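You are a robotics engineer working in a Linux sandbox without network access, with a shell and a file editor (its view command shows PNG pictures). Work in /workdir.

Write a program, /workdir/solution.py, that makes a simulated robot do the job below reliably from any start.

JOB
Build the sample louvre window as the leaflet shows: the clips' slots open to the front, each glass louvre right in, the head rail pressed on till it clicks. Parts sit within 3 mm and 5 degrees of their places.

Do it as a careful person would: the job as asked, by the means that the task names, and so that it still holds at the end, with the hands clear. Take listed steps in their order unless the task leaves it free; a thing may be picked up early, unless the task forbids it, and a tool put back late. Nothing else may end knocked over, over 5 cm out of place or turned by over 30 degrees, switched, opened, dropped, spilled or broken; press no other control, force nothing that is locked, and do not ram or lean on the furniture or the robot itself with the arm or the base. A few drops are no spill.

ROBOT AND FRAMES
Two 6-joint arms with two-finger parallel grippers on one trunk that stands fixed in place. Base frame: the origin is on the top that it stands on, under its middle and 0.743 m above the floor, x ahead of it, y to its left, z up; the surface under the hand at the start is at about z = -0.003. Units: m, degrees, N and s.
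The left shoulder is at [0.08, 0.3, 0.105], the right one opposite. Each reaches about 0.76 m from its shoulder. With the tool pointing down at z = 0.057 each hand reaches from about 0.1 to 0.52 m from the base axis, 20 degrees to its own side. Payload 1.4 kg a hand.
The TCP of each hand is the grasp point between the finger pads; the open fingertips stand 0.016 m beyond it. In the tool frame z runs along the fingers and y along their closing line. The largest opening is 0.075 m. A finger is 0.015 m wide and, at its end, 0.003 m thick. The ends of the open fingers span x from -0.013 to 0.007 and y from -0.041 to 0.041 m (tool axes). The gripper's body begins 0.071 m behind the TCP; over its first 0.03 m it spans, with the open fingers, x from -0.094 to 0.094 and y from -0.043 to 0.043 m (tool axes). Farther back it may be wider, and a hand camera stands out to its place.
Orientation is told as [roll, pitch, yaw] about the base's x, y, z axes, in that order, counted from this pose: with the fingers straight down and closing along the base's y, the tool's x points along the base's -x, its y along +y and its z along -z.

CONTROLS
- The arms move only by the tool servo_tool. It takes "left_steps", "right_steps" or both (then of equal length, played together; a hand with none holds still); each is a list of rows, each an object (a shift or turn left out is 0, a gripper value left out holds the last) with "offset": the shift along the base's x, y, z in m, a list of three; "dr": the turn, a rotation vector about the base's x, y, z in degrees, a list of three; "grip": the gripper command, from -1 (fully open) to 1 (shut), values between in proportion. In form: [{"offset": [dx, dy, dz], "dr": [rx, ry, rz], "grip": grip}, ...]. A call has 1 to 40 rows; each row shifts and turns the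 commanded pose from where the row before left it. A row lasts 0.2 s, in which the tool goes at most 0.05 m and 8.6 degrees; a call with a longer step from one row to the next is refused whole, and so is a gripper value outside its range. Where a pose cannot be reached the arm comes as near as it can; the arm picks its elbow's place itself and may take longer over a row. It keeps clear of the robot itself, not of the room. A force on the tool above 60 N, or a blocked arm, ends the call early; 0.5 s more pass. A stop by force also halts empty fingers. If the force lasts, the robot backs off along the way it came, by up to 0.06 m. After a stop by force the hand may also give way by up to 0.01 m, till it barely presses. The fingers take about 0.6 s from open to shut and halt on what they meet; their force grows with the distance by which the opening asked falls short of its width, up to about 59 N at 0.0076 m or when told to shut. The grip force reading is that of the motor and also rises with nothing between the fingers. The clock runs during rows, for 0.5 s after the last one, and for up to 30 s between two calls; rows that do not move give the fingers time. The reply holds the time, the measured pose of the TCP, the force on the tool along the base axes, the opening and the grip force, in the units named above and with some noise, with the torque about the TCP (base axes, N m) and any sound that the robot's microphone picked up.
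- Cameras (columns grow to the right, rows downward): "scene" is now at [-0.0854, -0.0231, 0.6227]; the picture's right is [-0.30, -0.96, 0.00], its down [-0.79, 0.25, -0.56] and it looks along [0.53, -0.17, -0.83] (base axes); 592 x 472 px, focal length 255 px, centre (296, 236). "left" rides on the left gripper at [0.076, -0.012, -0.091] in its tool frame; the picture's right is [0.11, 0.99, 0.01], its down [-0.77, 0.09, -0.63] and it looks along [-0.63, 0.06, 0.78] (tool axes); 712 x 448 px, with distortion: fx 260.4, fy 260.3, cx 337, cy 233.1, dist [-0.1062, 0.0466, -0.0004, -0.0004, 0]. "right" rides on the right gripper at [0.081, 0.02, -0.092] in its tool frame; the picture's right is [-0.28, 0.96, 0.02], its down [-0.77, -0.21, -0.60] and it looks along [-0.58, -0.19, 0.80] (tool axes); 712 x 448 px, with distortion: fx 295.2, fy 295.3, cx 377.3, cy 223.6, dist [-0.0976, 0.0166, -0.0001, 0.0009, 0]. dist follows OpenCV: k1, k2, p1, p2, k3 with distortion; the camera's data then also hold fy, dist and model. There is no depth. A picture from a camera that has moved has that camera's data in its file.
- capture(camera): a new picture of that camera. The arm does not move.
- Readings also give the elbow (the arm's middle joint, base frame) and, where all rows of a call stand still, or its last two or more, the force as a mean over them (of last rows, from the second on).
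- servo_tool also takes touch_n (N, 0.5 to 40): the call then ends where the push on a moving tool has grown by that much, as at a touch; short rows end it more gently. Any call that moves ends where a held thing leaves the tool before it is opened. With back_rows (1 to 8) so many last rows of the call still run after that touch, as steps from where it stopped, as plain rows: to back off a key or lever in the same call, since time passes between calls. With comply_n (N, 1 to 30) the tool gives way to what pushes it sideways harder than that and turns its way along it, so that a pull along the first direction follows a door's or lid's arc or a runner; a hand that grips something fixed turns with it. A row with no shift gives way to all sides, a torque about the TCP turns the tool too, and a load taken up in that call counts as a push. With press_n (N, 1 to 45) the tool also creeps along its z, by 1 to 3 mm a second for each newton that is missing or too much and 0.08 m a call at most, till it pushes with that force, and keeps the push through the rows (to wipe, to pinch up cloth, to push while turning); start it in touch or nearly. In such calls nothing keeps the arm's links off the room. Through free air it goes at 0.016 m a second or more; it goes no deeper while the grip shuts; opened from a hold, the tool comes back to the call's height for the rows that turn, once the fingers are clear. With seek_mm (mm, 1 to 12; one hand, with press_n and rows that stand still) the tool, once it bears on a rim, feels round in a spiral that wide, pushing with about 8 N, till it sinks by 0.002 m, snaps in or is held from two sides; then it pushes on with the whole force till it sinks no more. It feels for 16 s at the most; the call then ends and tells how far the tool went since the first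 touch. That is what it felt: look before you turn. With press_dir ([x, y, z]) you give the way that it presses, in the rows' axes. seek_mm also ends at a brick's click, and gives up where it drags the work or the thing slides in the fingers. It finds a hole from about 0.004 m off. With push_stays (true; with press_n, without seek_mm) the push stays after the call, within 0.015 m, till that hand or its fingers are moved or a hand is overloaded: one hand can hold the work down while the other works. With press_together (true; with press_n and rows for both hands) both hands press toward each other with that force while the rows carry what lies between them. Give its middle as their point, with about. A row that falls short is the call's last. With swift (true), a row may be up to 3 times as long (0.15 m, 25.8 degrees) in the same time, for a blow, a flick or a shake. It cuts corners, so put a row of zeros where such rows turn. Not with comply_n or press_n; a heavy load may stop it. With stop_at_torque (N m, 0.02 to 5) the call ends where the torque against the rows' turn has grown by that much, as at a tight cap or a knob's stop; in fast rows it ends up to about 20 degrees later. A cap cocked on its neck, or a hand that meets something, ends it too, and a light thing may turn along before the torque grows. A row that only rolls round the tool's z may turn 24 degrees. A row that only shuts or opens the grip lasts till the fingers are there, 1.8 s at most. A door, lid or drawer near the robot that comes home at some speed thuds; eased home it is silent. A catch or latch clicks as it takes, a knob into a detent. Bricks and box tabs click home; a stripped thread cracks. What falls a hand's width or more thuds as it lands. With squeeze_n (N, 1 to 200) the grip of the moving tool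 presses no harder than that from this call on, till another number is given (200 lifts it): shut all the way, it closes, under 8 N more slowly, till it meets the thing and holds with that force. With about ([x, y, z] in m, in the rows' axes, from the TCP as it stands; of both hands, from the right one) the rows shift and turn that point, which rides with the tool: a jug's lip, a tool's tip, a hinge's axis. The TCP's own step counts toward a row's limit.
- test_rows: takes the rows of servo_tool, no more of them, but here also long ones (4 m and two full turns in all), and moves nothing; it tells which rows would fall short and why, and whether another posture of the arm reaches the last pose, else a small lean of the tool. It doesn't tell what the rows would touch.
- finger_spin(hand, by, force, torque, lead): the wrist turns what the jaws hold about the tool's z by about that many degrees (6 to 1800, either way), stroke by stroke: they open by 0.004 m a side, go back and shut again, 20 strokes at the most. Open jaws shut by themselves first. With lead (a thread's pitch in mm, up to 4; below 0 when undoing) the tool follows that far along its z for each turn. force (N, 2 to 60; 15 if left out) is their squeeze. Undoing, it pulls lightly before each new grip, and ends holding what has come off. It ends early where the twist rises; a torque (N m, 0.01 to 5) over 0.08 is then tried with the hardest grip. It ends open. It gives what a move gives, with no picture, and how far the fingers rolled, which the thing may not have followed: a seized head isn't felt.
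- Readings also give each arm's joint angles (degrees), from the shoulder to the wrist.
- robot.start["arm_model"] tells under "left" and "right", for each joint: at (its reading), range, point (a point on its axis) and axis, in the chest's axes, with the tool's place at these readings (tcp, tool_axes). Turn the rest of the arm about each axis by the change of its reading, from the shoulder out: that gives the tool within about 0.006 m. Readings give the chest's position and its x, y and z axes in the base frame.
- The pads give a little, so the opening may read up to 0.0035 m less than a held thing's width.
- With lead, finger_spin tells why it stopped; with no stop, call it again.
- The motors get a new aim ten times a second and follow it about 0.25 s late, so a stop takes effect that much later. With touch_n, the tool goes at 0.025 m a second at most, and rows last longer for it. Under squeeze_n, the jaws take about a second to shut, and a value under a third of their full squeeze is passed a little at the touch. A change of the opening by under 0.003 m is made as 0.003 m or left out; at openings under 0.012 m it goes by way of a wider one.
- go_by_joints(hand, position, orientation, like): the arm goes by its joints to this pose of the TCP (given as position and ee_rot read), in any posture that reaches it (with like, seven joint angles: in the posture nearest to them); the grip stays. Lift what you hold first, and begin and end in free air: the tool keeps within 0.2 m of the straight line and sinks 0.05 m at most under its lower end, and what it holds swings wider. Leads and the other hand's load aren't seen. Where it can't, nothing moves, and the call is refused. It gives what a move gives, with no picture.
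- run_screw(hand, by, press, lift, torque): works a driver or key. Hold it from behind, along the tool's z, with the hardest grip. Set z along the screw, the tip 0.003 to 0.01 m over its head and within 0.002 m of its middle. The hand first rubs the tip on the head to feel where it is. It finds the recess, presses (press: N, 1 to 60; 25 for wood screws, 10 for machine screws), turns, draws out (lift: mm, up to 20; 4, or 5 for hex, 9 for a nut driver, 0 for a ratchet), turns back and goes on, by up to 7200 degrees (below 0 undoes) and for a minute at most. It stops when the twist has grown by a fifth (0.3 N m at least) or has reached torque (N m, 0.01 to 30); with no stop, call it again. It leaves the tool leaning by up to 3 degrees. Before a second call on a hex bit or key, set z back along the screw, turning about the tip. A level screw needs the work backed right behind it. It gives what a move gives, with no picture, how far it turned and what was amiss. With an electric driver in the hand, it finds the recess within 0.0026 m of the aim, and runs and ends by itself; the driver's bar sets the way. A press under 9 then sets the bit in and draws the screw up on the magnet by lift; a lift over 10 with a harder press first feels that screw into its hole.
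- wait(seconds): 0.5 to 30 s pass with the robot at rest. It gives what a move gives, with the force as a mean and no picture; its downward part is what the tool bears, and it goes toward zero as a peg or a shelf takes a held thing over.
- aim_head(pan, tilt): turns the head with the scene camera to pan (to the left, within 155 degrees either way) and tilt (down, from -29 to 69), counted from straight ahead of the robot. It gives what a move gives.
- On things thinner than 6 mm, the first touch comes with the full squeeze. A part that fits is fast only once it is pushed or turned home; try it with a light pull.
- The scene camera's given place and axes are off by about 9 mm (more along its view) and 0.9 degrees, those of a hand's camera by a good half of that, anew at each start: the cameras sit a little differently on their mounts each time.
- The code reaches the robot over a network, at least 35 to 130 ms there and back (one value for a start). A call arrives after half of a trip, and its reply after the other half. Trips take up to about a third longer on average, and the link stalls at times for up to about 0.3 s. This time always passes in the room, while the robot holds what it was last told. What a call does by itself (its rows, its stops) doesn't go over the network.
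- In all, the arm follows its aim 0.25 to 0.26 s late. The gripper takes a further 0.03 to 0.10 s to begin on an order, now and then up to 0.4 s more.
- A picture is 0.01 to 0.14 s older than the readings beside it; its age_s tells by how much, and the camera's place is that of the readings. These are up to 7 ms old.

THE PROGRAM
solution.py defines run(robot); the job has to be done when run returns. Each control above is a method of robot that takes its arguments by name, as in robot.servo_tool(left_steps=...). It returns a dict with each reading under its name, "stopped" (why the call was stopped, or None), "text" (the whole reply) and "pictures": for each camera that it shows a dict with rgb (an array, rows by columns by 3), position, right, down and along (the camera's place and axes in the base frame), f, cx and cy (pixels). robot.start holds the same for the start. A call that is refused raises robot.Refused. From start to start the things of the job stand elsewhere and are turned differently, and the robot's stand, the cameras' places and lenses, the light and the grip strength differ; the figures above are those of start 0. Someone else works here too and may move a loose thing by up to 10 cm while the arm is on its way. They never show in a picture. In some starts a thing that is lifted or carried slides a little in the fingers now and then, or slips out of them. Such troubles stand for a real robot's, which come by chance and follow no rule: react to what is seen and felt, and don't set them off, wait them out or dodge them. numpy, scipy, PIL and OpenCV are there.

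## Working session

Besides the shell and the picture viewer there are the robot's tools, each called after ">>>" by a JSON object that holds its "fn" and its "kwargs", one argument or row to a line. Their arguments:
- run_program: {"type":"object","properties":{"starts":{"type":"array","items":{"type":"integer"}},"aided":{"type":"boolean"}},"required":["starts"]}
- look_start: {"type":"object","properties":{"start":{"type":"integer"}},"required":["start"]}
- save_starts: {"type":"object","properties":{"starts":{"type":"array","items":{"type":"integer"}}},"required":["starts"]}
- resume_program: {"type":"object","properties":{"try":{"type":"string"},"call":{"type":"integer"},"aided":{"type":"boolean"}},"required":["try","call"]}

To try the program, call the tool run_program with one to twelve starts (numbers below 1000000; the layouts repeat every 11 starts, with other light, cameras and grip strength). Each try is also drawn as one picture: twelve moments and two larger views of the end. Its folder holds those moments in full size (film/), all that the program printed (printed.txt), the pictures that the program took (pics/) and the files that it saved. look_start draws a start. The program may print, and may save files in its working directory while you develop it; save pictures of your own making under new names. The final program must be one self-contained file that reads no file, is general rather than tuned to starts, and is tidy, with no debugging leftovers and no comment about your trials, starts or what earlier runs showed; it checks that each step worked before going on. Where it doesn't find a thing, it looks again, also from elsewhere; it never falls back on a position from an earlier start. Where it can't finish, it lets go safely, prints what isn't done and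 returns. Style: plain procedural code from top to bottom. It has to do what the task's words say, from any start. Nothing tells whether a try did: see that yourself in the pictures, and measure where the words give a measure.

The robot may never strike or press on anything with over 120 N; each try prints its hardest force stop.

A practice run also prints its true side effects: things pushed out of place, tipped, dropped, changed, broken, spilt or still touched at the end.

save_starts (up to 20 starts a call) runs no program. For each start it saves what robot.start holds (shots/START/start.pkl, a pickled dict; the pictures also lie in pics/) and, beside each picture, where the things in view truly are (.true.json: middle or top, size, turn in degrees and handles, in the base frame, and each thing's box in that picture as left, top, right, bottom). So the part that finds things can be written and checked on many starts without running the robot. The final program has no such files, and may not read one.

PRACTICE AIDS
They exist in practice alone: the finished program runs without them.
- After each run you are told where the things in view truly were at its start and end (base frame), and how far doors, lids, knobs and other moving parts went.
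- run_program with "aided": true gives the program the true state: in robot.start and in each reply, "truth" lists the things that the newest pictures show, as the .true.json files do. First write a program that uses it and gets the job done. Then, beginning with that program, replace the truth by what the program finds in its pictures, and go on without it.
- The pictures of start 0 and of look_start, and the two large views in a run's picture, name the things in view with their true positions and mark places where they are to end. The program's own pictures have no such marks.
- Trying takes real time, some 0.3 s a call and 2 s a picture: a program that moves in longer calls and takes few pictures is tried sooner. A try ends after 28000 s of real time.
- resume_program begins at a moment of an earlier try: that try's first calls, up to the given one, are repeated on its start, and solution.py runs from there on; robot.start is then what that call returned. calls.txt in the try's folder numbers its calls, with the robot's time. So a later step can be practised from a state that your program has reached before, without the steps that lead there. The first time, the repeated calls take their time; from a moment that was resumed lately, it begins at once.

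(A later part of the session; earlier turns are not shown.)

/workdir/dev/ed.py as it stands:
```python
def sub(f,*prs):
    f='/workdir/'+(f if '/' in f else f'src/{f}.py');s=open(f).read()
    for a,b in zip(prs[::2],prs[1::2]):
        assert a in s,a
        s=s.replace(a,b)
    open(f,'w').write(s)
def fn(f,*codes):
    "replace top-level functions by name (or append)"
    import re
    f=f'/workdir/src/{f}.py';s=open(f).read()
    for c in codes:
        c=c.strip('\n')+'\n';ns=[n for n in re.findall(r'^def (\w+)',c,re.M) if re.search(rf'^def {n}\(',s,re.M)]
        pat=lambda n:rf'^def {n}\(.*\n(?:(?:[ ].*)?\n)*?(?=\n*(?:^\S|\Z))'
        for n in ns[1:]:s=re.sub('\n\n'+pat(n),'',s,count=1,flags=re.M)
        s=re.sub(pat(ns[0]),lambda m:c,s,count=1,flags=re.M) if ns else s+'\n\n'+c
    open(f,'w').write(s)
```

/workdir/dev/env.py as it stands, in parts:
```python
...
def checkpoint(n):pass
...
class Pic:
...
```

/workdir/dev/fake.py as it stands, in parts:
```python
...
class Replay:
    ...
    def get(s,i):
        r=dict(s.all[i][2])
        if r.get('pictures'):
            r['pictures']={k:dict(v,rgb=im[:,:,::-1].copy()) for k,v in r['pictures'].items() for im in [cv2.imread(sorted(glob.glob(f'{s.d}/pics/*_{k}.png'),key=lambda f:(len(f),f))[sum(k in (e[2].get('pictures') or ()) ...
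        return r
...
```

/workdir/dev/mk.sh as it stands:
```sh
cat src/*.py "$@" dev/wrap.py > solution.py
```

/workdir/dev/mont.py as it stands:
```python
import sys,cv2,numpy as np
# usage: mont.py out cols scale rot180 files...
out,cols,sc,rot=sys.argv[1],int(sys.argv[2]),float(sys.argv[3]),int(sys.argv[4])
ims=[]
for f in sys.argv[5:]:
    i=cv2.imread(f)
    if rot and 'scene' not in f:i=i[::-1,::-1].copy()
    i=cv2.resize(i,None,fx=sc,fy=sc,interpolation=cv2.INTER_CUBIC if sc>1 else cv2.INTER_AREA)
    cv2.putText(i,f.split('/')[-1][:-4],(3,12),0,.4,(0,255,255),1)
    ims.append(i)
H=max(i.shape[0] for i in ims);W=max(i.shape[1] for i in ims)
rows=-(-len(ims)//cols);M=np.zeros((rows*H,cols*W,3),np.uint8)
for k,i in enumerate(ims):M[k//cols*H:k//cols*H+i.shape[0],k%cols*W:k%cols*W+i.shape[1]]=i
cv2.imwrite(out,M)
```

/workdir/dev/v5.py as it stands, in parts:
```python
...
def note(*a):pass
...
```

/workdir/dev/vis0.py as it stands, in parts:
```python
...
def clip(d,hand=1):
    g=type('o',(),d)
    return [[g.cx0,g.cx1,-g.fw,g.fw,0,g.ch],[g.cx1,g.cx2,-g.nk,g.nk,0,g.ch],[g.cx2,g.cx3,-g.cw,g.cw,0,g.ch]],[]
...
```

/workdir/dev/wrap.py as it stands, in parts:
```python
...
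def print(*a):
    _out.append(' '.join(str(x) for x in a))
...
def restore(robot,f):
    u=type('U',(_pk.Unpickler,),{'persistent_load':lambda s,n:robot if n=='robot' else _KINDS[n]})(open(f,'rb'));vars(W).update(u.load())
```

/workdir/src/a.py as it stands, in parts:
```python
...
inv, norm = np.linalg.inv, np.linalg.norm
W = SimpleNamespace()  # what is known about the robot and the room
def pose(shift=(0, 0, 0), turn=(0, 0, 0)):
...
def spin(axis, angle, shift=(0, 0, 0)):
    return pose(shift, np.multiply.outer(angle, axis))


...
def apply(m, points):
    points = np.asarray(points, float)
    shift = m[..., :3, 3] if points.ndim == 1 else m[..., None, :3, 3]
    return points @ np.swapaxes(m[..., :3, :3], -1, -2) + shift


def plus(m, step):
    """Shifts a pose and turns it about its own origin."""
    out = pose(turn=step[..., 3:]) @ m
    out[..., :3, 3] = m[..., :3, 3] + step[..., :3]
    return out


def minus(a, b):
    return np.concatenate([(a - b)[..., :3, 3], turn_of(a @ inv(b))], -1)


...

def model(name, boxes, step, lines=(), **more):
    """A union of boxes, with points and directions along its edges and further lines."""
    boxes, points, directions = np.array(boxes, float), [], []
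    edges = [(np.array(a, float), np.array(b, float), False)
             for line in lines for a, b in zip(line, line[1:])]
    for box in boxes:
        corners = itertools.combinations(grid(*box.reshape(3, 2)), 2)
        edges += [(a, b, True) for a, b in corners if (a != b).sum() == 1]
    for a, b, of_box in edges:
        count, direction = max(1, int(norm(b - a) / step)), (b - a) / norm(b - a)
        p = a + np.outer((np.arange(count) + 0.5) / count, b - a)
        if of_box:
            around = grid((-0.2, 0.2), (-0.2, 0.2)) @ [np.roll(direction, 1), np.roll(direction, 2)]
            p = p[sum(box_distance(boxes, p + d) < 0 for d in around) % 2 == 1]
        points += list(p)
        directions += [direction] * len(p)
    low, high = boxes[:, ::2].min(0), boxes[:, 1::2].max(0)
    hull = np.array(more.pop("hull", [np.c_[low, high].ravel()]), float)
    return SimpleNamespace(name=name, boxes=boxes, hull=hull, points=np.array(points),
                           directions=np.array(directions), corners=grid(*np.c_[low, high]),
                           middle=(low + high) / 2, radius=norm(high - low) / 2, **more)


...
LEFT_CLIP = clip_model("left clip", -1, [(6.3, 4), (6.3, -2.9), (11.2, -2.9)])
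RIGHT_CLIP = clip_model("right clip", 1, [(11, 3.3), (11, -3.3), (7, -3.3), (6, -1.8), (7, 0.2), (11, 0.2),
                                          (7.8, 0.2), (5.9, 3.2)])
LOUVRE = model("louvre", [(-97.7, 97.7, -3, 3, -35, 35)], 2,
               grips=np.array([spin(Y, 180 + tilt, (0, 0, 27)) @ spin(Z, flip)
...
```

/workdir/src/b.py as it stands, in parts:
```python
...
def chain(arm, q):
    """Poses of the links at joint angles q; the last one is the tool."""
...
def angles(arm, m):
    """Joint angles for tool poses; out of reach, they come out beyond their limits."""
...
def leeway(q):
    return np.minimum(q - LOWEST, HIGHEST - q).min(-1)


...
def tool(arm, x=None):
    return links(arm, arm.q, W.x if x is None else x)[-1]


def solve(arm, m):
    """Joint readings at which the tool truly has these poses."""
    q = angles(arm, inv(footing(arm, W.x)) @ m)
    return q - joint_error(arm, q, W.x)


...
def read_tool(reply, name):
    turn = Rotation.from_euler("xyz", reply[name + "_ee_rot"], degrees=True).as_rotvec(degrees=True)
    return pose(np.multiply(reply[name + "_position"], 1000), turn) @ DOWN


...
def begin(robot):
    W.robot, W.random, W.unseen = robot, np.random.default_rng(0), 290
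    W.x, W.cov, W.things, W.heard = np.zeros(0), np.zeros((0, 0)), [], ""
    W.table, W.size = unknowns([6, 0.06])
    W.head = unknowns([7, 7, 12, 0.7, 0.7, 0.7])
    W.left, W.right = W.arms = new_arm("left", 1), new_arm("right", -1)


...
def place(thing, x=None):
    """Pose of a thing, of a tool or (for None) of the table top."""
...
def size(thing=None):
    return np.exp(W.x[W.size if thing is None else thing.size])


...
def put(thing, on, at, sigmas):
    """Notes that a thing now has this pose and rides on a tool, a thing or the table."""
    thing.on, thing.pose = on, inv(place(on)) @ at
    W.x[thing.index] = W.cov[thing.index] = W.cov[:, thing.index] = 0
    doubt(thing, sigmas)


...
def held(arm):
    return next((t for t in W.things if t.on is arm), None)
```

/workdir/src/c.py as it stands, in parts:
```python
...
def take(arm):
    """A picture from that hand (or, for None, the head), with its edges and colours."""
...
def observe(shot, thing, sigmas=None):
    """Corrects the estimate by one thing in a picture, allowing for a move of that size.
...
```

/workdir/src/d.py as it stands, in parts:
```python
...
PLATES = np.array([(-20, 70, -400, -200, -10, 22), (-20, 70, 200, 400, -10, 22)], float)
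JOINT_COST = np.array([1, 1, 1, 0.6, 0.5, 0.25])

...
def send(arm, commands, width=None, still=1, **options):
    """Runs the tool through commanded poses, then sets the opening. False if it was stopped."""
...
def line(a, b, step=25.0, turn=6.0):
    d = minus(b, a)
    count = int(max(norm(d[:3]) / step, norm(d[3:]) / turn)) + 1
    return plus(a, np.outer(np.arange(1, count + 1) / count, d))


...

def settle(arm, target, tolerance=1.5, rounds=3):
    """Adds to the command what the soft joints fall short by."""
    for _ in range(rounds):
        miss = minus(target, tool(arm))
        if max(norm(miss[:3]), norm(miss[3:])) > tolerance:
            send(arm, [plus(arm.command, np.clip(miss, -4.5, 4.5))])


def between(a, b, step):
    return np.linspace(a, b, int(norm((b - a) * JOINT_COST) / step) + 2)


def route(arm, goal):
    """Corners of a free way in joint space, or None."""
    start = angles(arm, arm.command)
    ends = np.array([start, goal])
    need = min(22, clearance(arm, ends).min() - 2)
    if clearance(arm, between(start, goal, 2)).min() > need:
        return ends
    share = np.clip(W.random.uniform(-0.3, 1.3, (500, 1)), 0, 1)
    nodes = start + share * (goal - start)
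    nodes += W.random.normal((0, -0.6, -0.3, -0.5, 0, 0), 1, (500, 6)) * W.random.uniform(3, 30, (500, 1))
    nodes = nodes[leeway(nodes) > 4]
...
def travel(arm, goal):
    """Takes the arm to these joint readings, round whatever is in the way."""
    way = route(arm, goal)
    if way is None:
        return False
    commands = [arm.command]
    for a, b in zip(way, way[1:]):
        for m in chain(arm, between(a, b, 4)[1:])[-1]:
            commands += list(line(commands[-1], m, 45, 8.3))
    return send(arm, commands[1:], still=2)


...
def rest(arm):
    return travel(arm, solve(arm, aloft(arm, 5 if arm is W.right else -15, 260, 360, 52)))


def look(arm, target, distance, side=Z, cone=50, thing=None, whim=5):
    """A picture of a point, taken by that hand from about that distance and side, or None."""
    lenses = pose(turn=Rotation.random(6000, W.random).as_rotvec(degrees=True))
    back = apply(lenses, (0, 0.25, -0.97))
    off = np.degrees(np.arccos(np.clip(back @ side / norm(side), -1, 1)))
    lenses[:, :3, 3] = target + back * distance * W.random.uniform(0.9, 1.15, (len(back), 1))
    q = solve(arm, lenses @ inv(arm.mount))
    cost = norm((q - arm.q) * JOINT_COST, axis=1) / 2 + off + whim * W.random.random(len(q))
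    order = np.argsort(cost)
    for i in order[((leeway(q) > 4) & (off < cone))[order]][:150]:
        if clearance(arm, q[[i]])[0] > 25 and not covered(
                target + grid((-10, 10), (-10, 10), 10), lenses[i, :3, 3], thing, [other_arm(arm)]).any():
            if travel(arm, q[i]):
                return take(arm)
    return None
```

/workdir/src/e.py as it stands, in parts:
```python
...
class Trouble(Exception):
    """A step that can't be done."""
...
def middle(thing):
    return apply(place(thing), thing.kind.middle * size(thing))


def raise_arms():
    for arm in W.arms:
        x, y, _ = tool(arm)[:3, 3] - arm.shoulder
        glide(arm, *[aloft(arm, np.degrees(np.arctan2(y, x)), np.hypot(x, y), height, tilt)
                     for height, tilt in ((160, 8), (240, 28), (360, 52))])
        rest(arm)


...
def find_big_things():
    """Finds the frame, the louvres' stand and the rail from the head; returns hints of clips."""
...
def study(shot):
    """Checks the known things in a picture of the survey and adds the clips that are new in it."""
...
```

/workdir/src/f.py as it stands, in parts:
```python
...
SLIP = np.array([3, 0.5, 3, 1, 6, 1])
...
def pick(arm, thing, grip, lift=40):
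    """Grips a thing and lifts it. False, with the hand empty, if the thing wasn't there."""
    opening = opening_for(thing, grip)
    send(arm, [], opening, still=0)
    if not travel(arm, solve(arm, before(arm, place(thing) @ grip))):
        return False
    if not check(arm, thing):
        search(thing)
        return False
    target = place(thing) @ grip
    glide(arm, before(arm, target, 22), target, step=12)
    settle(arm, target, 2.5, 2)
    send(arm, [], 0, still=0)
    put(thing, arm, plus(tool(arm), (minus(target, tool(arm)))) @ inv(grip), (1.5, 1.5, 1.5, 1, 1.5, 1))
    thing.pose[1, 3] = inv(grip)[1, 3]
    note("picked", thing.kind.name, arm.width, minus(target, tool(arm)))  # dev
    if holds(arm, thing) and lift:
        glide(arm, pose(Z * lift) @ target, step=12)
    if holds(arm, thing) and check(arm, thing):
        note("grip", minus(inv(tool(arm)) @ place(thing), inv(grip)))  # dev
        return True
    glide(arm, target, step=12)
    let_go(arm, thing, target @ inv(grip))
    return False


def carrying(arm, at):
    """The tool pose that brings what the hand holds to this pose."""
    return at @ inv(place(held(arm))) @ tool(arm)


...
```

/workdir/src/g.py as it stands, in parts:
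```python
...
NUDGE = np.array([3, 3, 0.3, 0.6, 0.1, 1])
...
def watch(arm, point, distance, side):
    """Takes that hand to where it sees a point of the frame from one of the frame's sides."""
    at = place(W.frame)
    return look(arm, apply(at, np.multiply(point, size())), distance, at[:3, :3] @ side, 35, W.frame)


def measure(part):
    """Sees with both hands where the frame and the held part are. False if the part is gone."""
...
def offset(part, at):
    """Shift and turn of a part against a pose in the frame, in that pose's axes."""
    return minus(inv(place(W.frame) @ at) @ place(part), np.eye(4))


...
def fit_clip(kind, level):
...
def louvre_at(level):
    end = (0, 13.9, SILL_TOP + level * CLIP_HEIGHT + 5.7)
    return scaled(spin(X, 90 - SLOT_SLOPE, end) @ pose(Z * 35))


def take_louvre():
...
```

```bash
cd /workdir && python - <<'E'
exec(open('dev/ed.py').read())
sub('a','def model(name, boxes, step, lines=(), **more):','def model(name, boxes, step, lines=(), weight=0, **more):','SimpleNamespace(name=name, boxes','SimpleNamespace(name=name, weight=weight, boxes','-35, 35)], 2,','-35, 35)], 2, weight=2.3,')
sub('d','JOINT_COST = ','STIFFNESS = np.array([24, 24, 24, 3, 3, 3])  # N mm per square degree\nJOINT_COST = ','for m in chain(arm, between(a, b, 4)[1:])[-1]:','for m in order(arm, between(a, b, 4)[1:]):','''    order = np.argsort(cost)
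    for i in order[((leeway(q) > 4) & (off < cone))[order]][:150]:''','''    ranks = np.argsort(cost)
    for i in ranks[((leeway(q) > 4) & (off < cone))[ranks]][:150]:''','start = angles(arm, arm.command)','start = arm.q')
fn('d','''
def order(arm, q):
    """The tool command for these joint readings, allowing for the sag under the hand's load."""
    load = held(arm)
    if load:
        heights = np.array([(chain(arm, q + d)[-1] @ load.pose)[..., 2, 3] for d in np.eye(7, 6)]).T
        q = q + load.kind.weight * size() ** 3 * (heights[..., :6] - heights[..., 6:]) / STIFFNESS
    return chain(arm, q)[-1]


def glide(arm, *targets, step=25.0, keep_lag=False, **options):
    """Moves the tool along straight lines; keep_lag goes on allowing for what it now trails by."""
    commands, lag = [arm.command], keep_lag * minus(arm.command, order(arm, arm.q))
    for target in targets:
        commands += list(line(commands[-1], plus(order(arm, solve(arm, target)), lag), step, min(step, 6)))
    return send(arm, commands[1:], **options)
''','''
def settle(arm, target, tolerance=1.5, rounds=3):
    """Adds to the command what the soft joints fall short by."""
    for _ in range(rounds):
        miss = minus(target, tool(arm))
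        if max(norm(miss[:3]), 1.5 * norm(miss[3:])) > tolerance:
            send(arm, line(arm.command, plus(arm.command, np.clip(miss, -8, 8)), 3, 2))
''')
E
cat > dev/t5.py <<'E'

def run(robot):
    global trace
    trace=lambda *a:0
    restore(robot,'/workdir/runs/018_start22/ck_hover.pkl')
    arm=W.left;louvre=held(arm);seat=louvre_at(0)
    put(louvre,arm,place(louvre)@spin(Z,180),SLIP)
    side=1;corner=np.array([97.7*side,0,-35])*size();err=np.zeros(5)
    def skewed(*w):
        out,lead,gap,up,twist=w+err
        turn=np.degrees(np.array([0,lead,-twist])/(2*corner[0]))
        return carrying(arm,place(W.frame)@seat@pose(corner+(-side*gap,up,out*size()),turn)@pose(-corner))
    def where():
        m=inv(place(W.frame)@seat)@place(louvre);c=np.array([corner,corner*(-1,1,1)]);return (apply(m,c)-c).ravel()[[0,1,2,4,5]].round(1)
    glide(arm,skewed(70,14,2.5,-2.5,0),step=6)
    for e in([0]*5,(0,0,0,2,0),(0,0,0,-2,0),(0,0,1.5,0,2),(0,0,-1.5,0,-2),(2,0,0,0,0),(-2,0,0,0,0)):
        err=np.array(e,float)
        glide(arm,skewed(62,14,2.5,-2.5,0),step=5);settle(arm,skewed(60,14,2.5,-2.5,0),1.5,1);measure(louvre)
        settle(arm,skewed(56,14,2.5,-2.5,0),.8);o=[e,where()]
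        lag=minus(arm.command,order(arm,arm.q))
        for w in((44,14,2.5,-2.5,0),(44,14,2.5,4,0),(37,16,2.5,3,0),(37,16,-2,0,-2.5),(37,7,-2,0,-2.5),(37,7,-2,0,2.5),(32,0,-1,0,1.5)):
            send(arm,line(arm.command,plus(order(arm,solve(arm,skewed(*w))),lag),2,1),still=0);o+=[where()]
        measure(louvre);note(*o,'\n   ->',where(),place(W.frame)[:2,3])
        if e[0]==-2:break
        glide(arm,skewed(58,0,0,0,0),step=4,keep_lag=True)
    err=np.zeros(5)
    glide(arm,skewed(0,0,0,0,0),step=3,keep_lag=True);measure(louvre);note(where(),place(W.frame)[:2,3])
    glide(arm,skewed(-3,0,0,0,0),step=3,keep_lag=True);measure(louvre);note(where(),place(W.frame)[:2,3]);checkpoint('in')
E
sh dev/mk.sh dev/t5.py
```

```text
(no output)
```

>>> {"fn": "resume_program", "kwargs": {
  "try": "018_start22",
  "call": 152
}}

```text
start 22: the program ran to its end; ended at 454 s after 125 calls; force stops 0; side effects: lv blade0 is still touched; picture: runs/019_start22/film.png
truly, at the start (base frame, m): louvre frame middle [0.321, -0.163, 0.094], turned -155.0 degrees; left blade clip middle [0.518, -0.406, 0.016], turned -76.0 degrees; right blade clip middle [0.069, -0.081, 0.016], turned 124.0 degrees; glass louvre middle [0.33, 0.125, 0.038], turned 129.0 degrees; left blade clip middle [0.12, -0.133, 0.016], turned 130.0 degrees; right blade clip middle [0.395, -0.431, 0.016], turned -87.0 degrees; glass louvre middle [0.301, 0.102, 0.038], turned 129.0 degrees; left blade clip middle [0.107, 0.095, 0.016], turned -42.0 degrees; right blade clip middle [0.165, -0.047, 0.016], turned -6.0 degrees; glass louvre middle [0.273, 0.079, 0.038], turned 129.0 degrees; left blade clip middle [0.415, -0.51, 0.016], turned 135.0 degrees; right blade clip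 middle [0.367, -0.327, 0.016], turned 93.0 degrees; glass louvre middle [0.245, 0.056, 0.038], turned 129.0 degrees; head rail middle [0.605, -0.337, 0.009], turned 111.0 degrees; blade stand middle [0.287, 0.09, 0.009], turned 129.0 degrees; leaflet middle [0.264, -0.601, 0.129], turned 128.0 degrees
truly, at the end (base frame, m): louvre frame middle [0.363, -0.172, 0.094], turned -157.0 degrees; left blade clip middle [0.518, -0.406, 0.016], turned -76.0 degrees; right blade clip middle [0.069, -0.081, 0.016], turned 124.0 degrees; glass louvre middle [0.359, -0.159, 0.052], turned 23.0 degrees; left blade clip middle [0.455, -0.133, 0.047], turned -157.0 degrees; right blade clip middle [0.395, -0.431, 0.016], turned -87.0 degrees; glass louvre middle [0.301, 0.102, 0.038], turned 129.0 degrees; left blade clip middle [0.107, 0.095, 0.016], turned -42.0 degrees; right blade clip middle [0.165, -0.047, 0.016], turned -6.0 degrees; glass louvre middle [0.273, 0.079, 0.038], turned 129.0 degrees; left blade clip middle [0.415, -0.51, 0.016], turned 135.0 degrees; right blade clip middle [0.272, -0.211, 0.047], turned -158.0 degrees; glass louvre middle [0.245, 0.056, 0.038], turned 129.0 degrees; head rail middle [0.605, -0.337, 0.009], turned 111.0 degrees; blade stand middle [0.287, 0.09, 0.009], turned 129.0 degrees
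```

```bash
cd /workdir && cat $(ls -d runs/* | tail -1)/out.txt
```

```text
  @17 [0, 0, 0, 0, 0] [-4.1 -3.6 52.9 -4.2 67.2] [-4.2 -4.6 46.  -5.  60.1] [-4.1  5.2 45.3  4.4 59.5] [-2.4  2.5 38.2  2.4 53.4] [ 0.4  2.6 37.2  1.3 53.2] [ 0.6  1.8 37.3 -0.9 47.2] [ 0.   1.1 36.7  2.6 44.8] [ 0.2  1.5 32.2  2.  33.2] 
   -> [ 1.6 -0.4 31.7  0.2 32.1] [ 365.52 -168.52]
  @34 (0, 0, 0, 2, 0) [-1.3 -0.2 52.5 -0.4 66.5] [-2.8  0.3 44.5  0.1 58.8] [-2.9  4.7 44.5  4.9 58.7] [-4.9  1.8 38.7  2.3 55.1] [-0.9  3.4 37.7  3.3 54. ] [ 0.6  2.9 37.3  1.1 46.4] [ 0.1  2.2 37.6  4.4 45.7] [ 0.2  1.6 32.1  2.8 32.6] 
   -> [ 1.4 -0.1 31.6  1.2 31.6] [ 365.58 -168.54]
  @51 (0, 0, 0, -2, 0) [-1.6 -1.  53.2 -1.4 67.2] [-2.  -6.7 43.5 -7.1 57.3] [-2.7  2.9 42.6  2.5 56.6] [-4.2 -0.3 37.  -0.6 52.1] [ 0.4  1.1 36.  -0.5 51.9] [ 1.5  1.6 35.5 -0.8 46.1] [ 1.5  1.1 36.   1.9 44.8] [ 0.9  1.1 31.1  2.1 32.9] 
   -> [ 1.6 -0.6 30.7  0.6 32. ] [ 365.61 -168.58]
  @68 (0, 0, 1.5, 0, 2) [-3.2 -2.5 53.7 -0.7 67.5] [-4.8 -3.1 42.7 -1.3 57. ] [-5.2  3.5 42.   5.3 56.5] [-6.   1.9 36.1  4.2 52.2] [-2.   2.1 35.3  2.9 51.9] [ 0.3  2.  34.5  1.6 43.7] [-0.9  1.2 35.1  3.5 43.3] [-0.7  0.6 30.7  2.2 32.5] 
   -> [-0.  -0.5 30.3  1.3 31.5] [ 365.6  -168.59]
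  @85 (0, 0, -1.5, 0, -2) [-0.2 -2.3 53.4 -4.6 67.2] [-1.1 -3.3 42.2 -5.5 55.9] [-1.2  2.9 41.6  1.  55.3] [-0.1  1.5 36.  -0.2 50.5] [ 0.7  2.9 34.7 -0.8 50.9] [ 2.1  1.3 33.9 -3.1 44.6] [ 1.1  1.3 34.4  1.2 43.6] [ 1.5  1.9 30.1  1.4 31.4] 
   -> [ 1.6  0.8 29.6  0.4 30.7] [ 365.63 -168.61]
  @102 (2, 0, 0, 0, 0) [-2.4 -3.5 55.7 -3.5 70. ] [-3.1 -4.7 45.5 -5.5 59.6] [-2.6  3.4 44.2  2.7 58.1] [-1.6  1.4 38.2  0.3 52.3] [ 1.1  2.7 37.5  0.5 53.2] [ 1.3  2.1 37.1 -1.  46.6] [ 0.7  0.8 36.3  1.9 44.4] [ 0.2  0.8 31.2  1.4 32.6] 
   -> [ 1.5 -0.2 30.9  0.4 31.6] [ 365.63 -168.62]
  @119 (-2, 0, 0, 0, 0) [-2.4  0.5 51.7  0.4 66. ] [-2.5 -5.3 42.3 -5.1 56. ] [-3.   2.9 41.3  3.1 55.1] [-3.2  0.5 37.   0.7 50.8] [ 0.9  0.9 35.2  0.3 50.1] [ 1.   0.8 34.2 -1.1 42.5] [ 0.9  0.5 34.9  3.  42.7] [ 1.   0.3 30.9  1.3 31.2] 
   -> [ 1.5 -0.5 30.6  0.6 30.5] [ 365.64 -168.63]
  @122 [-1.1 -0.5 -0.2  0.4 -0.8] [ 365.65 -168.64]
  @125 [-1.1  0.2 -1.3  0.1 -1.7] [ 365.66 -168.65]
  @125 CHECKPOINT in
cpu 12 real 242 calls 126
```

```bash
cd /workdir && python - <<'E'
exec(open('dev/ed.py').read())
fn('g','''
def enter_slots(louvre, seat):
    """Leads one corner of the louvre up into the mouth of its slot and to its side, then the other."""
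    arm, corner = W.left, np.array([97.7, 0, -35]) * size()

    def skewed(out, lead, gap, up, twist):
        turn = np.degrees(np.array([0, lead, -twist]) / (2 * corner[0]))
        skew = pose(corner + (-gap, up, out * size()), turn) @ pose(-corner)
        return carrying(arm, place(W.frame) @ seat @ skew)

    if not travel(arm, solve(arm, skewed(80, 14, 2.5, 0, 0))):
        return False
    watch(W.right, seat[:3, 3] / size() - 20 * Y, 250, (0, -0.2, 1))
    for _ in range(4):
        settle(arm, skewed(75, 14, 2.5, -2.5, 0), 3, 2)
        if not measure(louvre):
            return False
        glide(arm, skewed(62, 14, 2.5, -2.5, 0), step=4, keep_lag=True)
        if not measure(louvre):
            return False
        settle(arm, skewed(57, 14, 2.5, -2.5, 0), 1)
        way = ((44, 14, 2.5, -2.5, 0), (44, 14, 2.5, 4, 0), (37, 16, 2.5, 3, 0), (37, 16, -2, 0, -2.5),
               (37, 7, -2, 0, -2.5), (37, 7, -2, 0, 2.5), (32, 0, -1, 0, 1.5))
        glide(arm, *[skewed(*w) for w in np.repeat(way, 2, 0)], step=2, keep_lag=True)
        if not measure(louvre):
            return False
        miss = offset(louvre, seat)
        note("entered", miss)  # dev
        if miss[2] + 1.7 * abs(miss[4]) < 39 * size():
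            return True
        glide(arm, skewed(60, 0, 0, 0, 0), skewed(75, 14, 2.5, -2.5, 0), step=3, keep_lag=True)
    return False


def fit_louvre(level):
    arm, seat, louvre = W.left, louvre_at(level), take_louvre()
    ends = louvre.pose @ spin(Z, [0, 180])
    louvre.pose = ends[leeway(solve(arm, place(W.frame) @ seat @ inv(ends))).argmax()]
    if not enter_slots(louvre, seat):
        raise Trouble("a louvre doesn't go into its slots")
    glide(arm, carrying(arm, place(W.frame) @ seat @ pose(-3 * Z)), step=3, keep_lag=True)
    note("home", measure(louvre), offset(louvre, seat))  # dev
    at = tool(arm)
    put(louvre, W.frame, place(W.frame) @ seat, (0.7, 0.5, 0.7, 1.5, 0.3, 0.3))
    glide(arm, at, step=5, width=26)
    glide(arm, at @ pose(-55 * Z), step=12)
    shot = take(W.right)
    note("seated", observe(shot, W.frame, NUDGE), observe(shot, louvre), offset(louvre, seat))  # dev
    rest(arm)
''')
sub('f','''    put(thing, arm, plus(tool(arm), (minus(target, tool(arm)))) @ inv(grip),''','''    put(thing, arm, target @ inv(grip),''')
E
cat > dev/t5.py <<'E'

def run(robot):
    restore(robot,'/workdir/runs/016_start22/ck_R.pkl')
    for level in range(4):
        if level:
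            fit_clip(LEFT_CLIP,level);fit_clip(RIGHT_CLIP,level)
        fit_louvre(level);checkpoint(str(level))
E
sh dev/mk.sh dev/t5.py
```

```text
(no output)
```

>>> {"fn": "resume_program", "kwargs": {
  "try": "016_start22",
  "call": 139
}}

```text
start 22: the program ran to its end; ended at 364 s after 39 calls; force stops 0; side effects: lv left2 is still touched; picture: runs/020_start22/film.png
truly, at the start (base frame, m): louvre frame middle [0.321, -0.163, 0.094], turned -155.0 degrees; left blade clip middle [0.518, -0.406, 0.016], turned -76.0 degrees; right blade clip middle [0.069, -0.081, 0.016], turned 124.0 degrees; glass louvre middle [0.33, 0.125, 0.038], turned 129.0 degrees; left blade clip middle [0.12, -0.133, 0.016], turned 130.0 degrees; right blade clip middle [0.395, -0.431, 0.016], turned -87.0 degrees; glass louvre middle [0.301, 0.102, 0.038], turned 129.0 degrees; left blade clip middle [0.107, 0.095, 0.016], turned -42.0 degrees; right blade clip middle [0.165, -0.047, 0.016], turned -6.0 degrees; glass louvre middle [0.273, 0.079, 0.038], turned 129.0 degrees; left blade clip middle [0.415, -0.51, 0.016], turned 135.0 degrees; right blade clip middle [0.367, -0.327, 0.016], turned 93.0 degrees; glass louvre middle [0.245, 0.056, 0.038], turned 129.0 degrees; head rail middle [0.605, -0.337, 0.009], turned 111.0 degrees; blade stand middle [0.287, 0.09, 0.009], turned 129.0 degrees; leaflet middle [0.264, -0.601, 0.129], turned 128.0 degrees
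truly, at the end (base frame, m): louvre frame middle [0.363, -0.172, 0.094], turned -157.0 degrees; left blade clip middle [0.518, -0.406, 0.016], turned -76.0 degrees; right blade clip middle [0.069, -0.081, 0.016], turned 124.0 degrees; glass louvre middle [0.358, -0.158, 0.052], turned -157.0 degrees; left blade clip middle [0.455, -0.133, 0.047], turned -157.0 degrees; right blade clip middle [0.395, -0.431, 0.016], turned -87.0 degrees; glass louvre middle [0.301, 0.102, 0.038], turned 129.0 degrees; left blade clip middle [0.452, -0.121, 0.242], turned -154.0 degrees; right blade clip middle [0.165, -0.047, 0.016], turned -6.0 degrees; glass louvre middle [0.273, 0.079, 0.038], turned 129.0 degrees; right blade clip middle [0.271, -0.21, 0.047], turned -157.0 degrees; glass louvre middle [0.245, 0.056, 0.038], turned 129.0 degrees; head rail middle [0.605, -0.337, 0.009], turned 111.0 degrees; blade stand middle [0.287, 0.09, 0.009], turned 129.0 degrees
```

```bash
cd /workdir && grep -v '^   #' $(ls -d runs/* | tail -1)/out.txt | cut -c1-170
```

```text
  @0 gaps [[-1.    3.69 -1.    3.44 -1.    1.17 -1.    2.83 -1.   -1.  ]
 [-1.    3.69 -1.    3.44 -1.    1.16 -1.    2.83 -1.   -2.06]
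 [-1.    3.69 -1.    3.44 -1.    1.16 -1.    2.83 -1.   -2.06]
 [-1.    3.69 -1.    3.44 -1.    1.16 -1.    2.83 -1.   -2.06]]
  @6 picked louvre 5.5 [ 0.92  0.14  3.52 -0.45 -0.38  0.04]
  @8 grip [-0.7   0.33 -4.6  -0.38 -0.43  0.09]
  @22 entered [ 1.97  0.4  28.24 -0.43  0.25 -0.35]
  @25 home True [-0.55  0.52  0.66 -0.32 -0.54 -0.11]
  @28 seated True True [-0.36 -0.2  -0.09 -0.54 -0.12 -0.15]
  @29 CHECKPOINT 0
  @36 picked left clip 41.6 [-0.09  0.47  1.86  0.   -0.08 -0.01]
  @38 grip [ 1.45 -0.04  3.06 -0.63  3.36 -0.55]
  !! 39 ['right hand out of reach, approached as far as the arm can']
Traceback (most recent call last):
  File "solution.py", line 1386, in run
    try:_run(L)
        ~~~~^^^
  File "solution.py", line 1358, in run
    fit_clip(LEFT_CLIP,level);fit_clip(RIGHT_CLIP,level)
    ~~~~~~~~^^^^^^^^^^^^^^^^^
  File "solution.py", line 1276, in fit_clip
    raise Trouble("a clip doesn't go into its channel")
<run_path>.Trouble: a clip doesn't go into its channel

cpu 6 real 98 calls 40
```

```bash
cd /workdir && cat > dev/q.py <<'E'
exec(open('dev/env.py').read())
L=pickle.load(open('runs/020_start22/log.pkl','rb'))
restore(Pic(),'runs/020_start22/ck_0.pkl');a=W.right
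r=L[39][2];print({k:v for k,v in r.items() if 'reach' in k},r['right_joint angles'],r['time_s']-L[37][2]['time_s'])
cmd=a.command
for i in range(30,40):
    for w in L[i][1].get('right_steps',[]):
        cmd=plus(cmd,np.r_[np.array(w.get('offset',[0,0,0.]))*1e3,w.get('dr',[0,0,0.])])
        if i==39:print(angles(a,cmd),cmd[:3,3])
print(angles(a,read_tool(r,'right')),r['right_position'])
E
python dev/q.py; python dev/mont.py dev/a.png 2 1 1 $(ls runs/020_start22/pics/*.png | tail -2)
```

```text
{'right hand out of reach, approached as far as the arm can': 'row 26 (row 26: joint 4 at its end (1 is at the shoulder); short by 0.01 m and 2.0 degrees)'} [19.8, 31.0, 0.0, 33.8, 88.4, 79.2, -2.3] 6.800000000000011
[ 71.68  15.42  97.59  47.19  54.66 -58.64] [122.24  96.53  93.49]
[ 71.09  14.89  93.96  48.22  54.4  -54.88] [127.47 105.43 115.91]
[ 70.5   14.35  90.34  49.26  54.14 -51.12] [132.28 112.89 138.95]
[ 69.91  13.82  86.71  50.29  53.87 -47.36] [136.62 118.9  162.49]
[ 69.33  13.29  83.09  51.33  53.61 -43.6 ] [140.45 123.45 186.43]
[ 66.91  14.23  80.54  53.21  54.87 -41.57] [161.19 120.37 190.55]
[ 64.49  15.17  78.    55.09  56.14 -39.53] [181.69 116.1  194.64]
[ 62.07  16.11  75.46  56.97  57.4  -37.5 ] [201.89 110.68 198.71]
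[ 59.65  17.06  72.92  58.85  58.66 -35.47] [221.71 104.11 202.73]
[ 57.23  18.    70.38  60.74  59.93 -33.44] [241.08  96.45 206.71]
[ 54.81  18.94  67.84  62.62  61.19 -31.41] [259.96  87.71 210.64]
[ 52.39  19.88  65.3   64.5   62.46 -29.37] [278.27  77.95 214.51]
[ 49.97  20.82  62.76  66.38  63.72 -27.34] [295.97  67.19 218.31]
[ 47.55  21.77  60.22  68.26  64.98 -25.31] [313.    55.49 222.04]
[ 45.13  22.71  57.67  70.15  66.25 -23.28] [329.3   42.89 225.69]
[ 42.71  23.65  55.13  72.03  67.51 -21.25] [344.84  29.43 229.26]
[ 40.29  24.59  52.59  73.91  68.77 -19.21] [359.57  15.18 232.73]
[ 37.87  25.54  50.05  75.79  70.04 -17.18] [373.44   0.17 236.11]
[ 35.45  26.48  47.51  77.68  71.3  -15.15] [386.43 -15.53 239.38]
[ 33.03  27.42  44.97  79.56  72.57 -13.12] [398.5  -31.86 242.53]
[ 30.61  28.36  42.43  81.44  73.83 -11.09] [409.62 -48.79 245.57]
[28.19 29.31 39.89 83.32 75.09 -9.05] [419.77 -66.23 248.49]
[25.77 30.25 37.35 85.2  76.36 -7.02] [428.91 -84.15 251.28]
[23.35 31.19 34.8  87.09 77.62 -4.99] [ 437.04 -102.47  253.93]
[20.93 32.13 32.26 88.97 78.88 -2.96] [ 444.13 -121.14  256.45]
[18.51 33.07 29.72 90.85 80.15 -0.93] [ 450.18 -140.1   258.82]
[18.51 33.07 29.72 90.85 80.15 -0.93] [ 450.18 -140.1   258.82]
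[18.51 33.07 29.72 90.85 80.15 -0.93] [ 450.18 -140.1   258.82]
[19.81 31.   33.77 88.45 79.23 -2.34] [0.4451, -0.1301, 0.258]
```

View /workdir/dev/a.png

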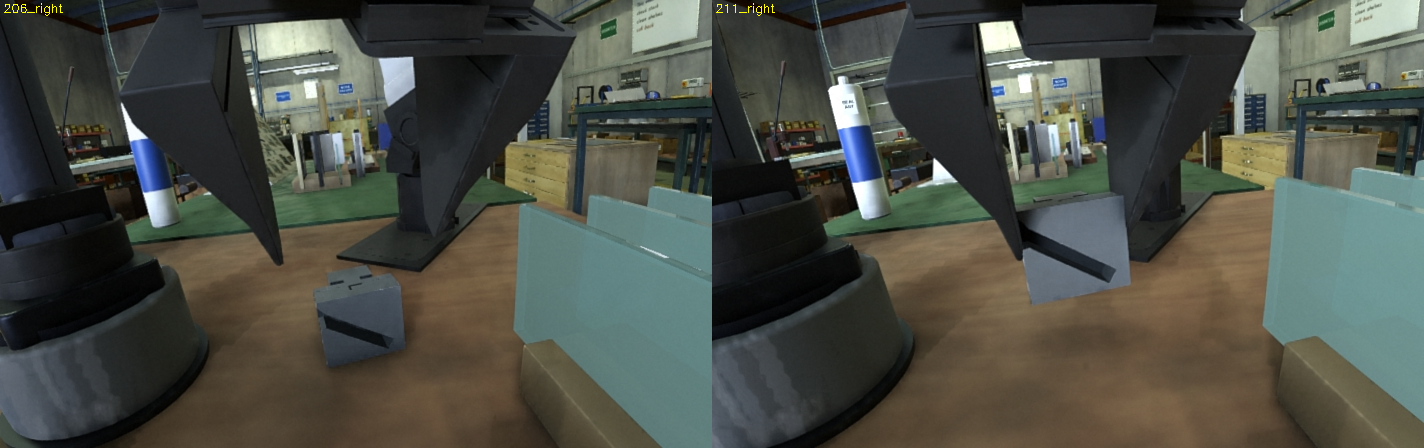

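```bash
cd /workdir && cat > dev/t5.py <<'E'

def run(robot):
    begin(robot);raise_arms();find_big_things();W.front=0
    W.unseen=50
    for _ in range(4):study(look(W.left, middle(W.frame), 320, (0,1,1), cone=50, thing=W.frame, whim=3000))
    for side in((.3,1,.5),(0,1,.7),(-.3,1,.5)):
        study(look(W.left,(430,-540,100),560,side,20));note(W.left.q,tool(W.left)[:3,3]);checkpoint(str(side[0]))
E
sh dev/mk.sh dev/t5.py
```

```text
(no output)
```

>>> {"fn": "run_program", "kwargs": {
  "starts": [33,34,36,37,43]
}}

```text
start 33: the program ran to its end; ended at 56 s after 20 calls; force stops 0; side effects: none; picture: runs/021_start33/film.png
truly, at the start (base frame, m): louvre frame middle [0.33, -0.171, 0.094], turned -152.0 degrees; left blade clip middle [0.518, -0.406, 0.016], turned -76.0 degrees; right blade clip middle [0.069, -0.081, 0.016], turned 124.0 degrees; glass louvre middle [0.33, 0.125, 0.038], turned 129.0 degrees; left blade clip middle [0.12, -0.133, 0.016], turned 130.0 degrees; right blade clip middle [0.395, -0.431, 0.016], turned -87.0 degrees; glass louvre middle [0.301, 0.102, 0.038], turned 129.0 degrees; left blade clip middle [0.107, 0.095, 0.016], turned -42.0 degrees; right blade clip middle [0.165, -0.047, 0.016], turned -6.0 degrees; glass louvre middle [0.273, 0.079, 0.038], turned 129.0 degrees; left blade clip middle [0.415, -0.51, 0.016], turned 135.0 degrees; right blade clip middle [0.367, -0.327, 0.016], turned 93.0 degrees; glass louvre middle [0.245, 0.056, 0.038], turned 129.0 degrees; head rail middle [0.605, -0.337, 0.009], turned 111.0 degrees; blade stand middle [0.287, 0.09, 0.009], turned 129.0 degrees; leaflet middle [0.264, -0.601, 0.129], turned 128.0 degrees
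truly, at the end (base frame, m): louvre frame middle [0.33, -0.171, 0.094], turned -152.0 degrees; left blade clip middle [0.518, -0.406, 0.016], turned -76.0 degrees; right blade clip middle [0.069, -0.081, 0.016], turned 124.0 degrees; glass louvre middle [0.33, 0.125, 0.038], turned 129.0 degrees; left blade clip middle [0.12, -0.133, 0.016], turned 130.0 degrees; right blade clip middle [0.395, -0.431, 0.016], turned -87.0 degrees; glass louvre middle [0.301, 0.102, 0.038], turned 129.0 degrees; left blade clip middle [0.107, 0.095, 0.016], turned -42.0 degrees; right blade clip middle [0.165, -0.047, 0.016], turned -6.0 degrees; glass louvre middle [0.273, 0.079, 0.038], turned 129.0 degrees; left blade clip middle [0.415, -0.51, 0.016], turned 135.0 degrees; right blade clip middle [0.367, -0.327, 0.016], turned 93.0 degrees; glass louvre middle [0.245, 0.056, 0.038], turned 129.0 degrees; head rail middle [0.605, -0.337, 0.009], turned 111.0 degrees; blade stand middle [0.287, 0.09, 0.009], turned 129.0 degrees; leaflet middle [0.264, -0.601, 0.129], turned 128.0 degrees

start 34: the program ran to its end; ended at 51 s after 20 calls; force stops 0; side effects: none; picture: runs/021_start34/film.png
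truly, at the start (base frame, m): louvre frame middle [0.349, -0.213, 0.093], turned 141.0 degrees; left blade clip middle [0.62, -0.27, 0.017], turned 45.0 degrees; right blade clip middle [0.699, -0.33, 0.017], turned -64.0 degrees; glass louvre middle [0.239, 0.205, 0.039], turned 141.0 degrees; left blade clip middle [0.352, 0.044, 0.017], turned -70.0 degrees; right blade clip middle [0.211, 0.011, 0.017], turned 125.0 degrees; glass louvre middle [0.217, 0.177, 0.039], turned 141.0 degrees; left blade clip middle [0.541, -0.288, 0.017], turned -176.0 degrees; right blade clip middle [0.205, -0.112, 0.017], turned 156.0 degrees; glass louvre middle [0.195, 0.15, 0.039], turned 141.0 degrees; left blade clip middle [0.105, -0.019, 0.017], turned 157.0 degrees; right blade clip middle [0.627, -0.396, 0.017], turned 139.0 degrees; glass louvre middle [0.173, 0.122, 0.039], turned 141.0 degrees; head rail middle [0.737, -0.149, 0.01], turned -73.0 degrees; blade stand middle [0.206, 0.163, 0.011], turned 141.0 degrees; leaflet middle [0.493, -0.552, 0.142], turned 141.0 degrees
truly, at the end (base frame, m): louvre frame middle [0.349, -0.213, 0.093], turned 141.0 degrees; left blade clip middle [0.62, -0.27, 0.017], turned 45.0 degrees; right blade clip middle [0.699, -0.33, 0.017], turned -64.0 degrees; glass louvre middle [0.239, 0.205, 0.039], turned 141.0 degrees; left blade clip middle [0.352, 0.044, 0.017], turned -70.0 degrees; right blade clip middle [0.211, 0.011, 0.017], turned 125.0 degrees; glass louvre middle [0.217, 0.177, 0.039], turned 141.0 degrees; left blade clip middle [0.541, -0.288, 0.017], turned -176.0 degrees; right blade clip middle [0.205, -0.112, 0.017], turned 156.0 degrees; glass louvre middle [0.195, 0.15, 0.039], turned 141.0 degrees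; left blade clip middle [0.105, -0.019, 0.017], turned 157.0 degrees; right blade clip middle [0.627, -0.396, 0.017], turned 139.0 degrees; glass louvre middle [0.173, 0.122, 0.039], turned 141.0 degrees; head rail middle [0.737, -0.149, 0.01], turned -73.0 degrees; blade stand middle [0.206, 0.163, 0.011], turned 141.0 degrees; leaflet middle [0.493, -0.552, 0.142], turned 141.0 degrees

start 36: the program ran to its end; ended at 45 s after 20 calls; force stops 0; side effects: none; picture: runs/021_start36/film.png
truly, at the start (base frame, m): louvre frame middle [0.484, -0.154, 0.101], turned 48.0 degrees; left blade clip middle [0.679, -0.245, 0.013], turned 29.0 degrees; right blade clip middle [0.696, -0.39, 0.013], turned 84.0 degrees; glass louvre middle [0.367, 0.176, 0.038], turned 149.0 degrees; left blade clip middle [0.363, -0.044, 0.013], turned -173.0 degrees; right blade clip middle [0.603, -0.192, 0.013], turned -36.0 degrees; glass louvre middle [0.346, 0.141, 0.038], turned 149.0 degrees; left blade clip middle [0.115, -0.09, 0.013], turned 148.0 degrees; right blade clip middle [0.225, -0.051, 0.013], turned 123.0 degrees; glass louvre middle [0.324, 0.106, 0.038], turned 149.0 degrees; left blade clip middle [0.166, 0.038, 0.013], turned 21.0 degrees; right blade clip middle [0.567, -0.297, 0.013], turned 10.0 degrees; glass louvre middle [0.303, 0.071, 0.038], turned 149.0 degrees; head rail middle [0.743, -0.197, 0.006], turned 145.0 degrees; blade stand middle [0.335, 0.123, 0.006], turned 149.0 degrees; leaflet middle [0.531, -0.508, 0.116], turned 156.0 degrees
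truly, at the end (base frame, m): louvre frame middle [0.484, -0.154, 0.101], turned 48.0 degrees; left blade clip middle [0.679, -0.245, 0.013], turned 29.0 degrees; right blade clip middle [0.696, -0.39, 0.013], turned 84.0 degrees; glass louvre middle [0.367, 0.176, 0.038], turned 149.0 degrees; left blade clip middle [0.363, -0.044, 0.013], turned -173.0 degrees; right blade clip middle [0.603, -0.192, 0.013], turned -36.0 degrees; glass louvre middle [0.346, 0.141, 0.038], turned 149.0 degrees; left blade clip middle [0.115, -0.09, 0.013], turned 148.0 degrees; right blade clip middle [0.225, -0.051, 0.013], turned 123.0 degrees; glass louvre middle [0.324, 0.106, 0.038], turned 149.0 degrees; left blade clip middle [0.166, 0.038, 0.013], turned 21.0 degrees; right blade clip middle [0.567, -0.297, 0.013], turned 10.0 degrees; glass louvre middle [0.303, 0.071, 0.038], turned 149.0 degrees; head rail middle [0.743, -0.197, 0.006], turned 145.0 degrees; blade stand middle [0.335, 0.123, 0.006], turned 149.0 degrees; leaflet middle [0.531, -0.508, 0.116], turned 156.0 degrees

start 37: the program ran to its end; ended at 57 s after 20 calls; force stops 0; side effects: none; picture: runs/021_start37/film.png
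truly, at the start (base frame, m): louvre frame middle [0.426, -0.136, 0.106], turned -148.0 degrees; left blade clip middle [0.116, -0.092, 0.02], turned -83.0 degrees; right blade clip middle [0.424, -0.289, 0.02], turned 97.0 degrees; glass louvre middle [0.33, 0.216, 0.045], turned 124.0 degrees; left blade clip middle [0.198, 0.036, 0.02], turned -73.0 degrees; right blade clip middle [0.489, -0.412, 0.02], turned -38.0 degrees; glass louvre middle [0.297, 0.193, 0.045], turned 124.0 degrees; left blade clip middle [0.238, -0.051, 0.02], turned -46.0 degrees; right blade clip middle [0.584, -0.377, 0.02], turned -58.0 degrees; glass louvre middle [0.264, 0.17, 0.045], turned 124.0 degrees; left blade clip middle [0.366, -0.002, 0.02], turned 127.0 degrees; right blade clip middle [0.544, -0.475, 0.02], turned -73.0 degrees; glass louvre middle [0.23, 0.147, 0.045], turned 124.0 degrees; head rail middle [0.661, -0.315, 0.012], turned 97.0 degrees; blade stand middle [0.28, 0.181, 0.013], turned 124.0 degrees; leaflet middle [0.378, -0.553, 0.131], turned 125.0 degrees
truly, at the end (base frame, m): louvre frame middle [0.426, -0.136, 0.106], turned -148.0 degrees; left blade clip middle [0.116, -0.092, 0.02], turned -83.0 degrees; right blade clip middle [0.424, -0.289, 0.02], turned 97.0 degrees; glass louvre middle [0.33, 0.216, 0.045], turned 124.0 degrees; left blade clip middle [0.198, 0.036, 0.02], turned -73.0 degrees; right blade clip middle [0.489, -0.412, 0.02], turned -38.0 degrees; glass louvre middle [0.297, 0.193, 0.045], turned 124.0 degrees; left blade clip middle [0.238, -0.051, 0.02], turned -46.0 degrees; right blade clip middle [0.584, -0.377, 0.02], turned -58.0 degrees; glass louvre middle [0.264, 0.17, 0.045], turned 124.0 degrees; left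 blade clip middle [0.366, -0.002, 0.02], turned 127.0 degrees; right blade clip middle [0.544, -0.475, 0.02], turned -73.0 degrees; glass louvre middle [0.23, 0.147, 0.045], turned 124.0 degrees; head rail middle [0.661, -0.315, 0.012], turned 97.0 degrees; blade stand middle [0.28, 0.181, 0.013], turned 124.0 degrees; leaflet middle [0.378, -0.553, 0.131], turned 125.0 degrees

start 43: the program ran to its end; ended at 47 s after 20 calls; force stops 0; side effects: none; picture: runs/021_start43/film.png
truly, at the start (base frame, m): louvre frame middle [0.426, -0.134, 0.099], turned 63.0 degrees; left blade clip middle [0.666, -0.35, 0.016], turned -27.0 degrees; right blade clip middle [0.703, -0.272, 0.016], turned -43.0 degrees; glass louvre middle [0.374, 0.205, 0.039], turned 157.0 degrees; left blade clip middle [0.243, 0.011, 0.016], turned -24.0 degrees; right blade clip middle [0.178, 0.122, 0.016], turned 0.0 degrees; glass louvre middle [0.359, 0.169, 0.039], turned 157.0 degrees; left blade clip middle [0.064, -0.09, 0.016], turned 166.0 degrees; right blade clip middle [0.626, -0.221, 0.016], turned 28.0 degrees; glass louvre middle [0.343, 0.133, 0.039], turned 157.0 degrees; left blade clip middle [0.249, -0.111, 0.016], turned -171.0 degrees; right blade clip middle [0.565, -0.303, 0.016], turned 152.0 degrees; glass louvre middle [0.328, 0.097, 0.039], turned 157.0 degrees; head rail middle [0.751, -0.153, 0.008], turned 112.0 degrees; blade stand middle [0.351, 0.151, 0.009], turned 157.0 degrees; leaflet middle [0.568, -0.527, 0.127], turned 134.0 degrees
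truly, at the end (base frame, m): louvre frame middle [0.426, -0.134, 0.099], turned 63.0 degrees; left blade clip middle [0.666, -0.35, 0.016], turned -27.0 degrees; right blade clip middle [0.703, -0.272, 0.016], turned -43.0 degrees; glass louvre middle [0.374, 0.205, 0.039], turned 157.0 degrees; left blade clip middle [0.243, 0.011, 0.016], turned -24.0 degrees; right blade clip middle [0.178, 0.122, 0.016], turned 0.0 degrees; glass louvre middle [0.359, 0.169, 0.039], turned 157.0 degrees; left blade clip middle [0.064, -0.09, 0.016], turned 166.0 degrees; right blade clip middle [0.626, -0.221, 0.016], turned 28.0 degrees; glass louvre middle [0.343, 0.133, 0.039], turned 157.0 degrees; left blade clip middle [0.249, -0.111, 0.016], turned -171.0 degrees; right blade clip middle [0.565, -0.303, 0.016], turned 152.0 degrees; glass louvre middle [0.328, 0.097, 0.039], turned 157.0 degrees; head rail middle [0.751, -0.153, 0.008], turned 112.0 degrees; blade stand middle [0.351, 0.151, 0.009], turned 157.0 degrees
```

```bash
cd /workdir && n=$(ls runs | tail -1 | cut -c1-3); grep -h '\] \[\|Error' runs/${n}_*/out.txt; python dev/mont.py dev/a.png 3 .7 1 $(for d in runs/${n}_*; do ls $d/pics/*.png | tail -3; done)
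```

```text
  @16 [-51.64  27.36  50.3   52.4  101.45  80.45] [ 405.73 -124.21  286.46]
  @18 [-53.16  28.41  46.17  49.92  97.5  108.14] [ 416.65 -146.21  332.52]
  @20 [-46.32  30.42  39.69  65.94 127.81 -24.15] [ 294.58 -120.46  306.64]
  @16 [-53.85  17.81  71.23  36.27  97.26  90.31] [ 405.43 -125.85  266.76]
  @18 [-52.98  24.41  44.5   56.74  94.42 105.53] [ 414.54 -114.59  346.27]
  @20 [-62.02  16.25  59.61  59.24  93.37  40.51] [300.86 -99.02 273.03]
  @16 [-42.61  32.47  63.68  22.83 120.92  95.74] [ 486.56 -151.03  239.53]
  @18 [-44.19  11.18  74.24  38.49 110.1   81.43] [412.39 -61.33 294.8 ]
  @20 [-79.01   2.16  85.72  33.4   60.97  76.7 ] [ 258.13 -101.52  322.22]
  @16 [-40.89  42.98  33.39  51.88 121.84  78.5 ] [ 494.56 -131.9   251.89]
  @18 [-46.48  24.82  42.38  64.04 106.59  66.91] [411.16 -71.48 314.76]
  @20 [-51.5   24.53  48.9   60.95 106.28  29.46] [ 354.59 -101.02  271.6 ]
  @16 [-40.28  10.55  88.39  21.71 116.38  75.48] [442.43 -51.53 234.56]
  @18 [-64.88   2.5   94.69  13.17  80.01  95.32] [ 348.86 -112.89  300.43]
  @20 [-75.76   5.56 100.47   1.73  64.11  92.14] [ 303.14 -141.22  277.83]
```

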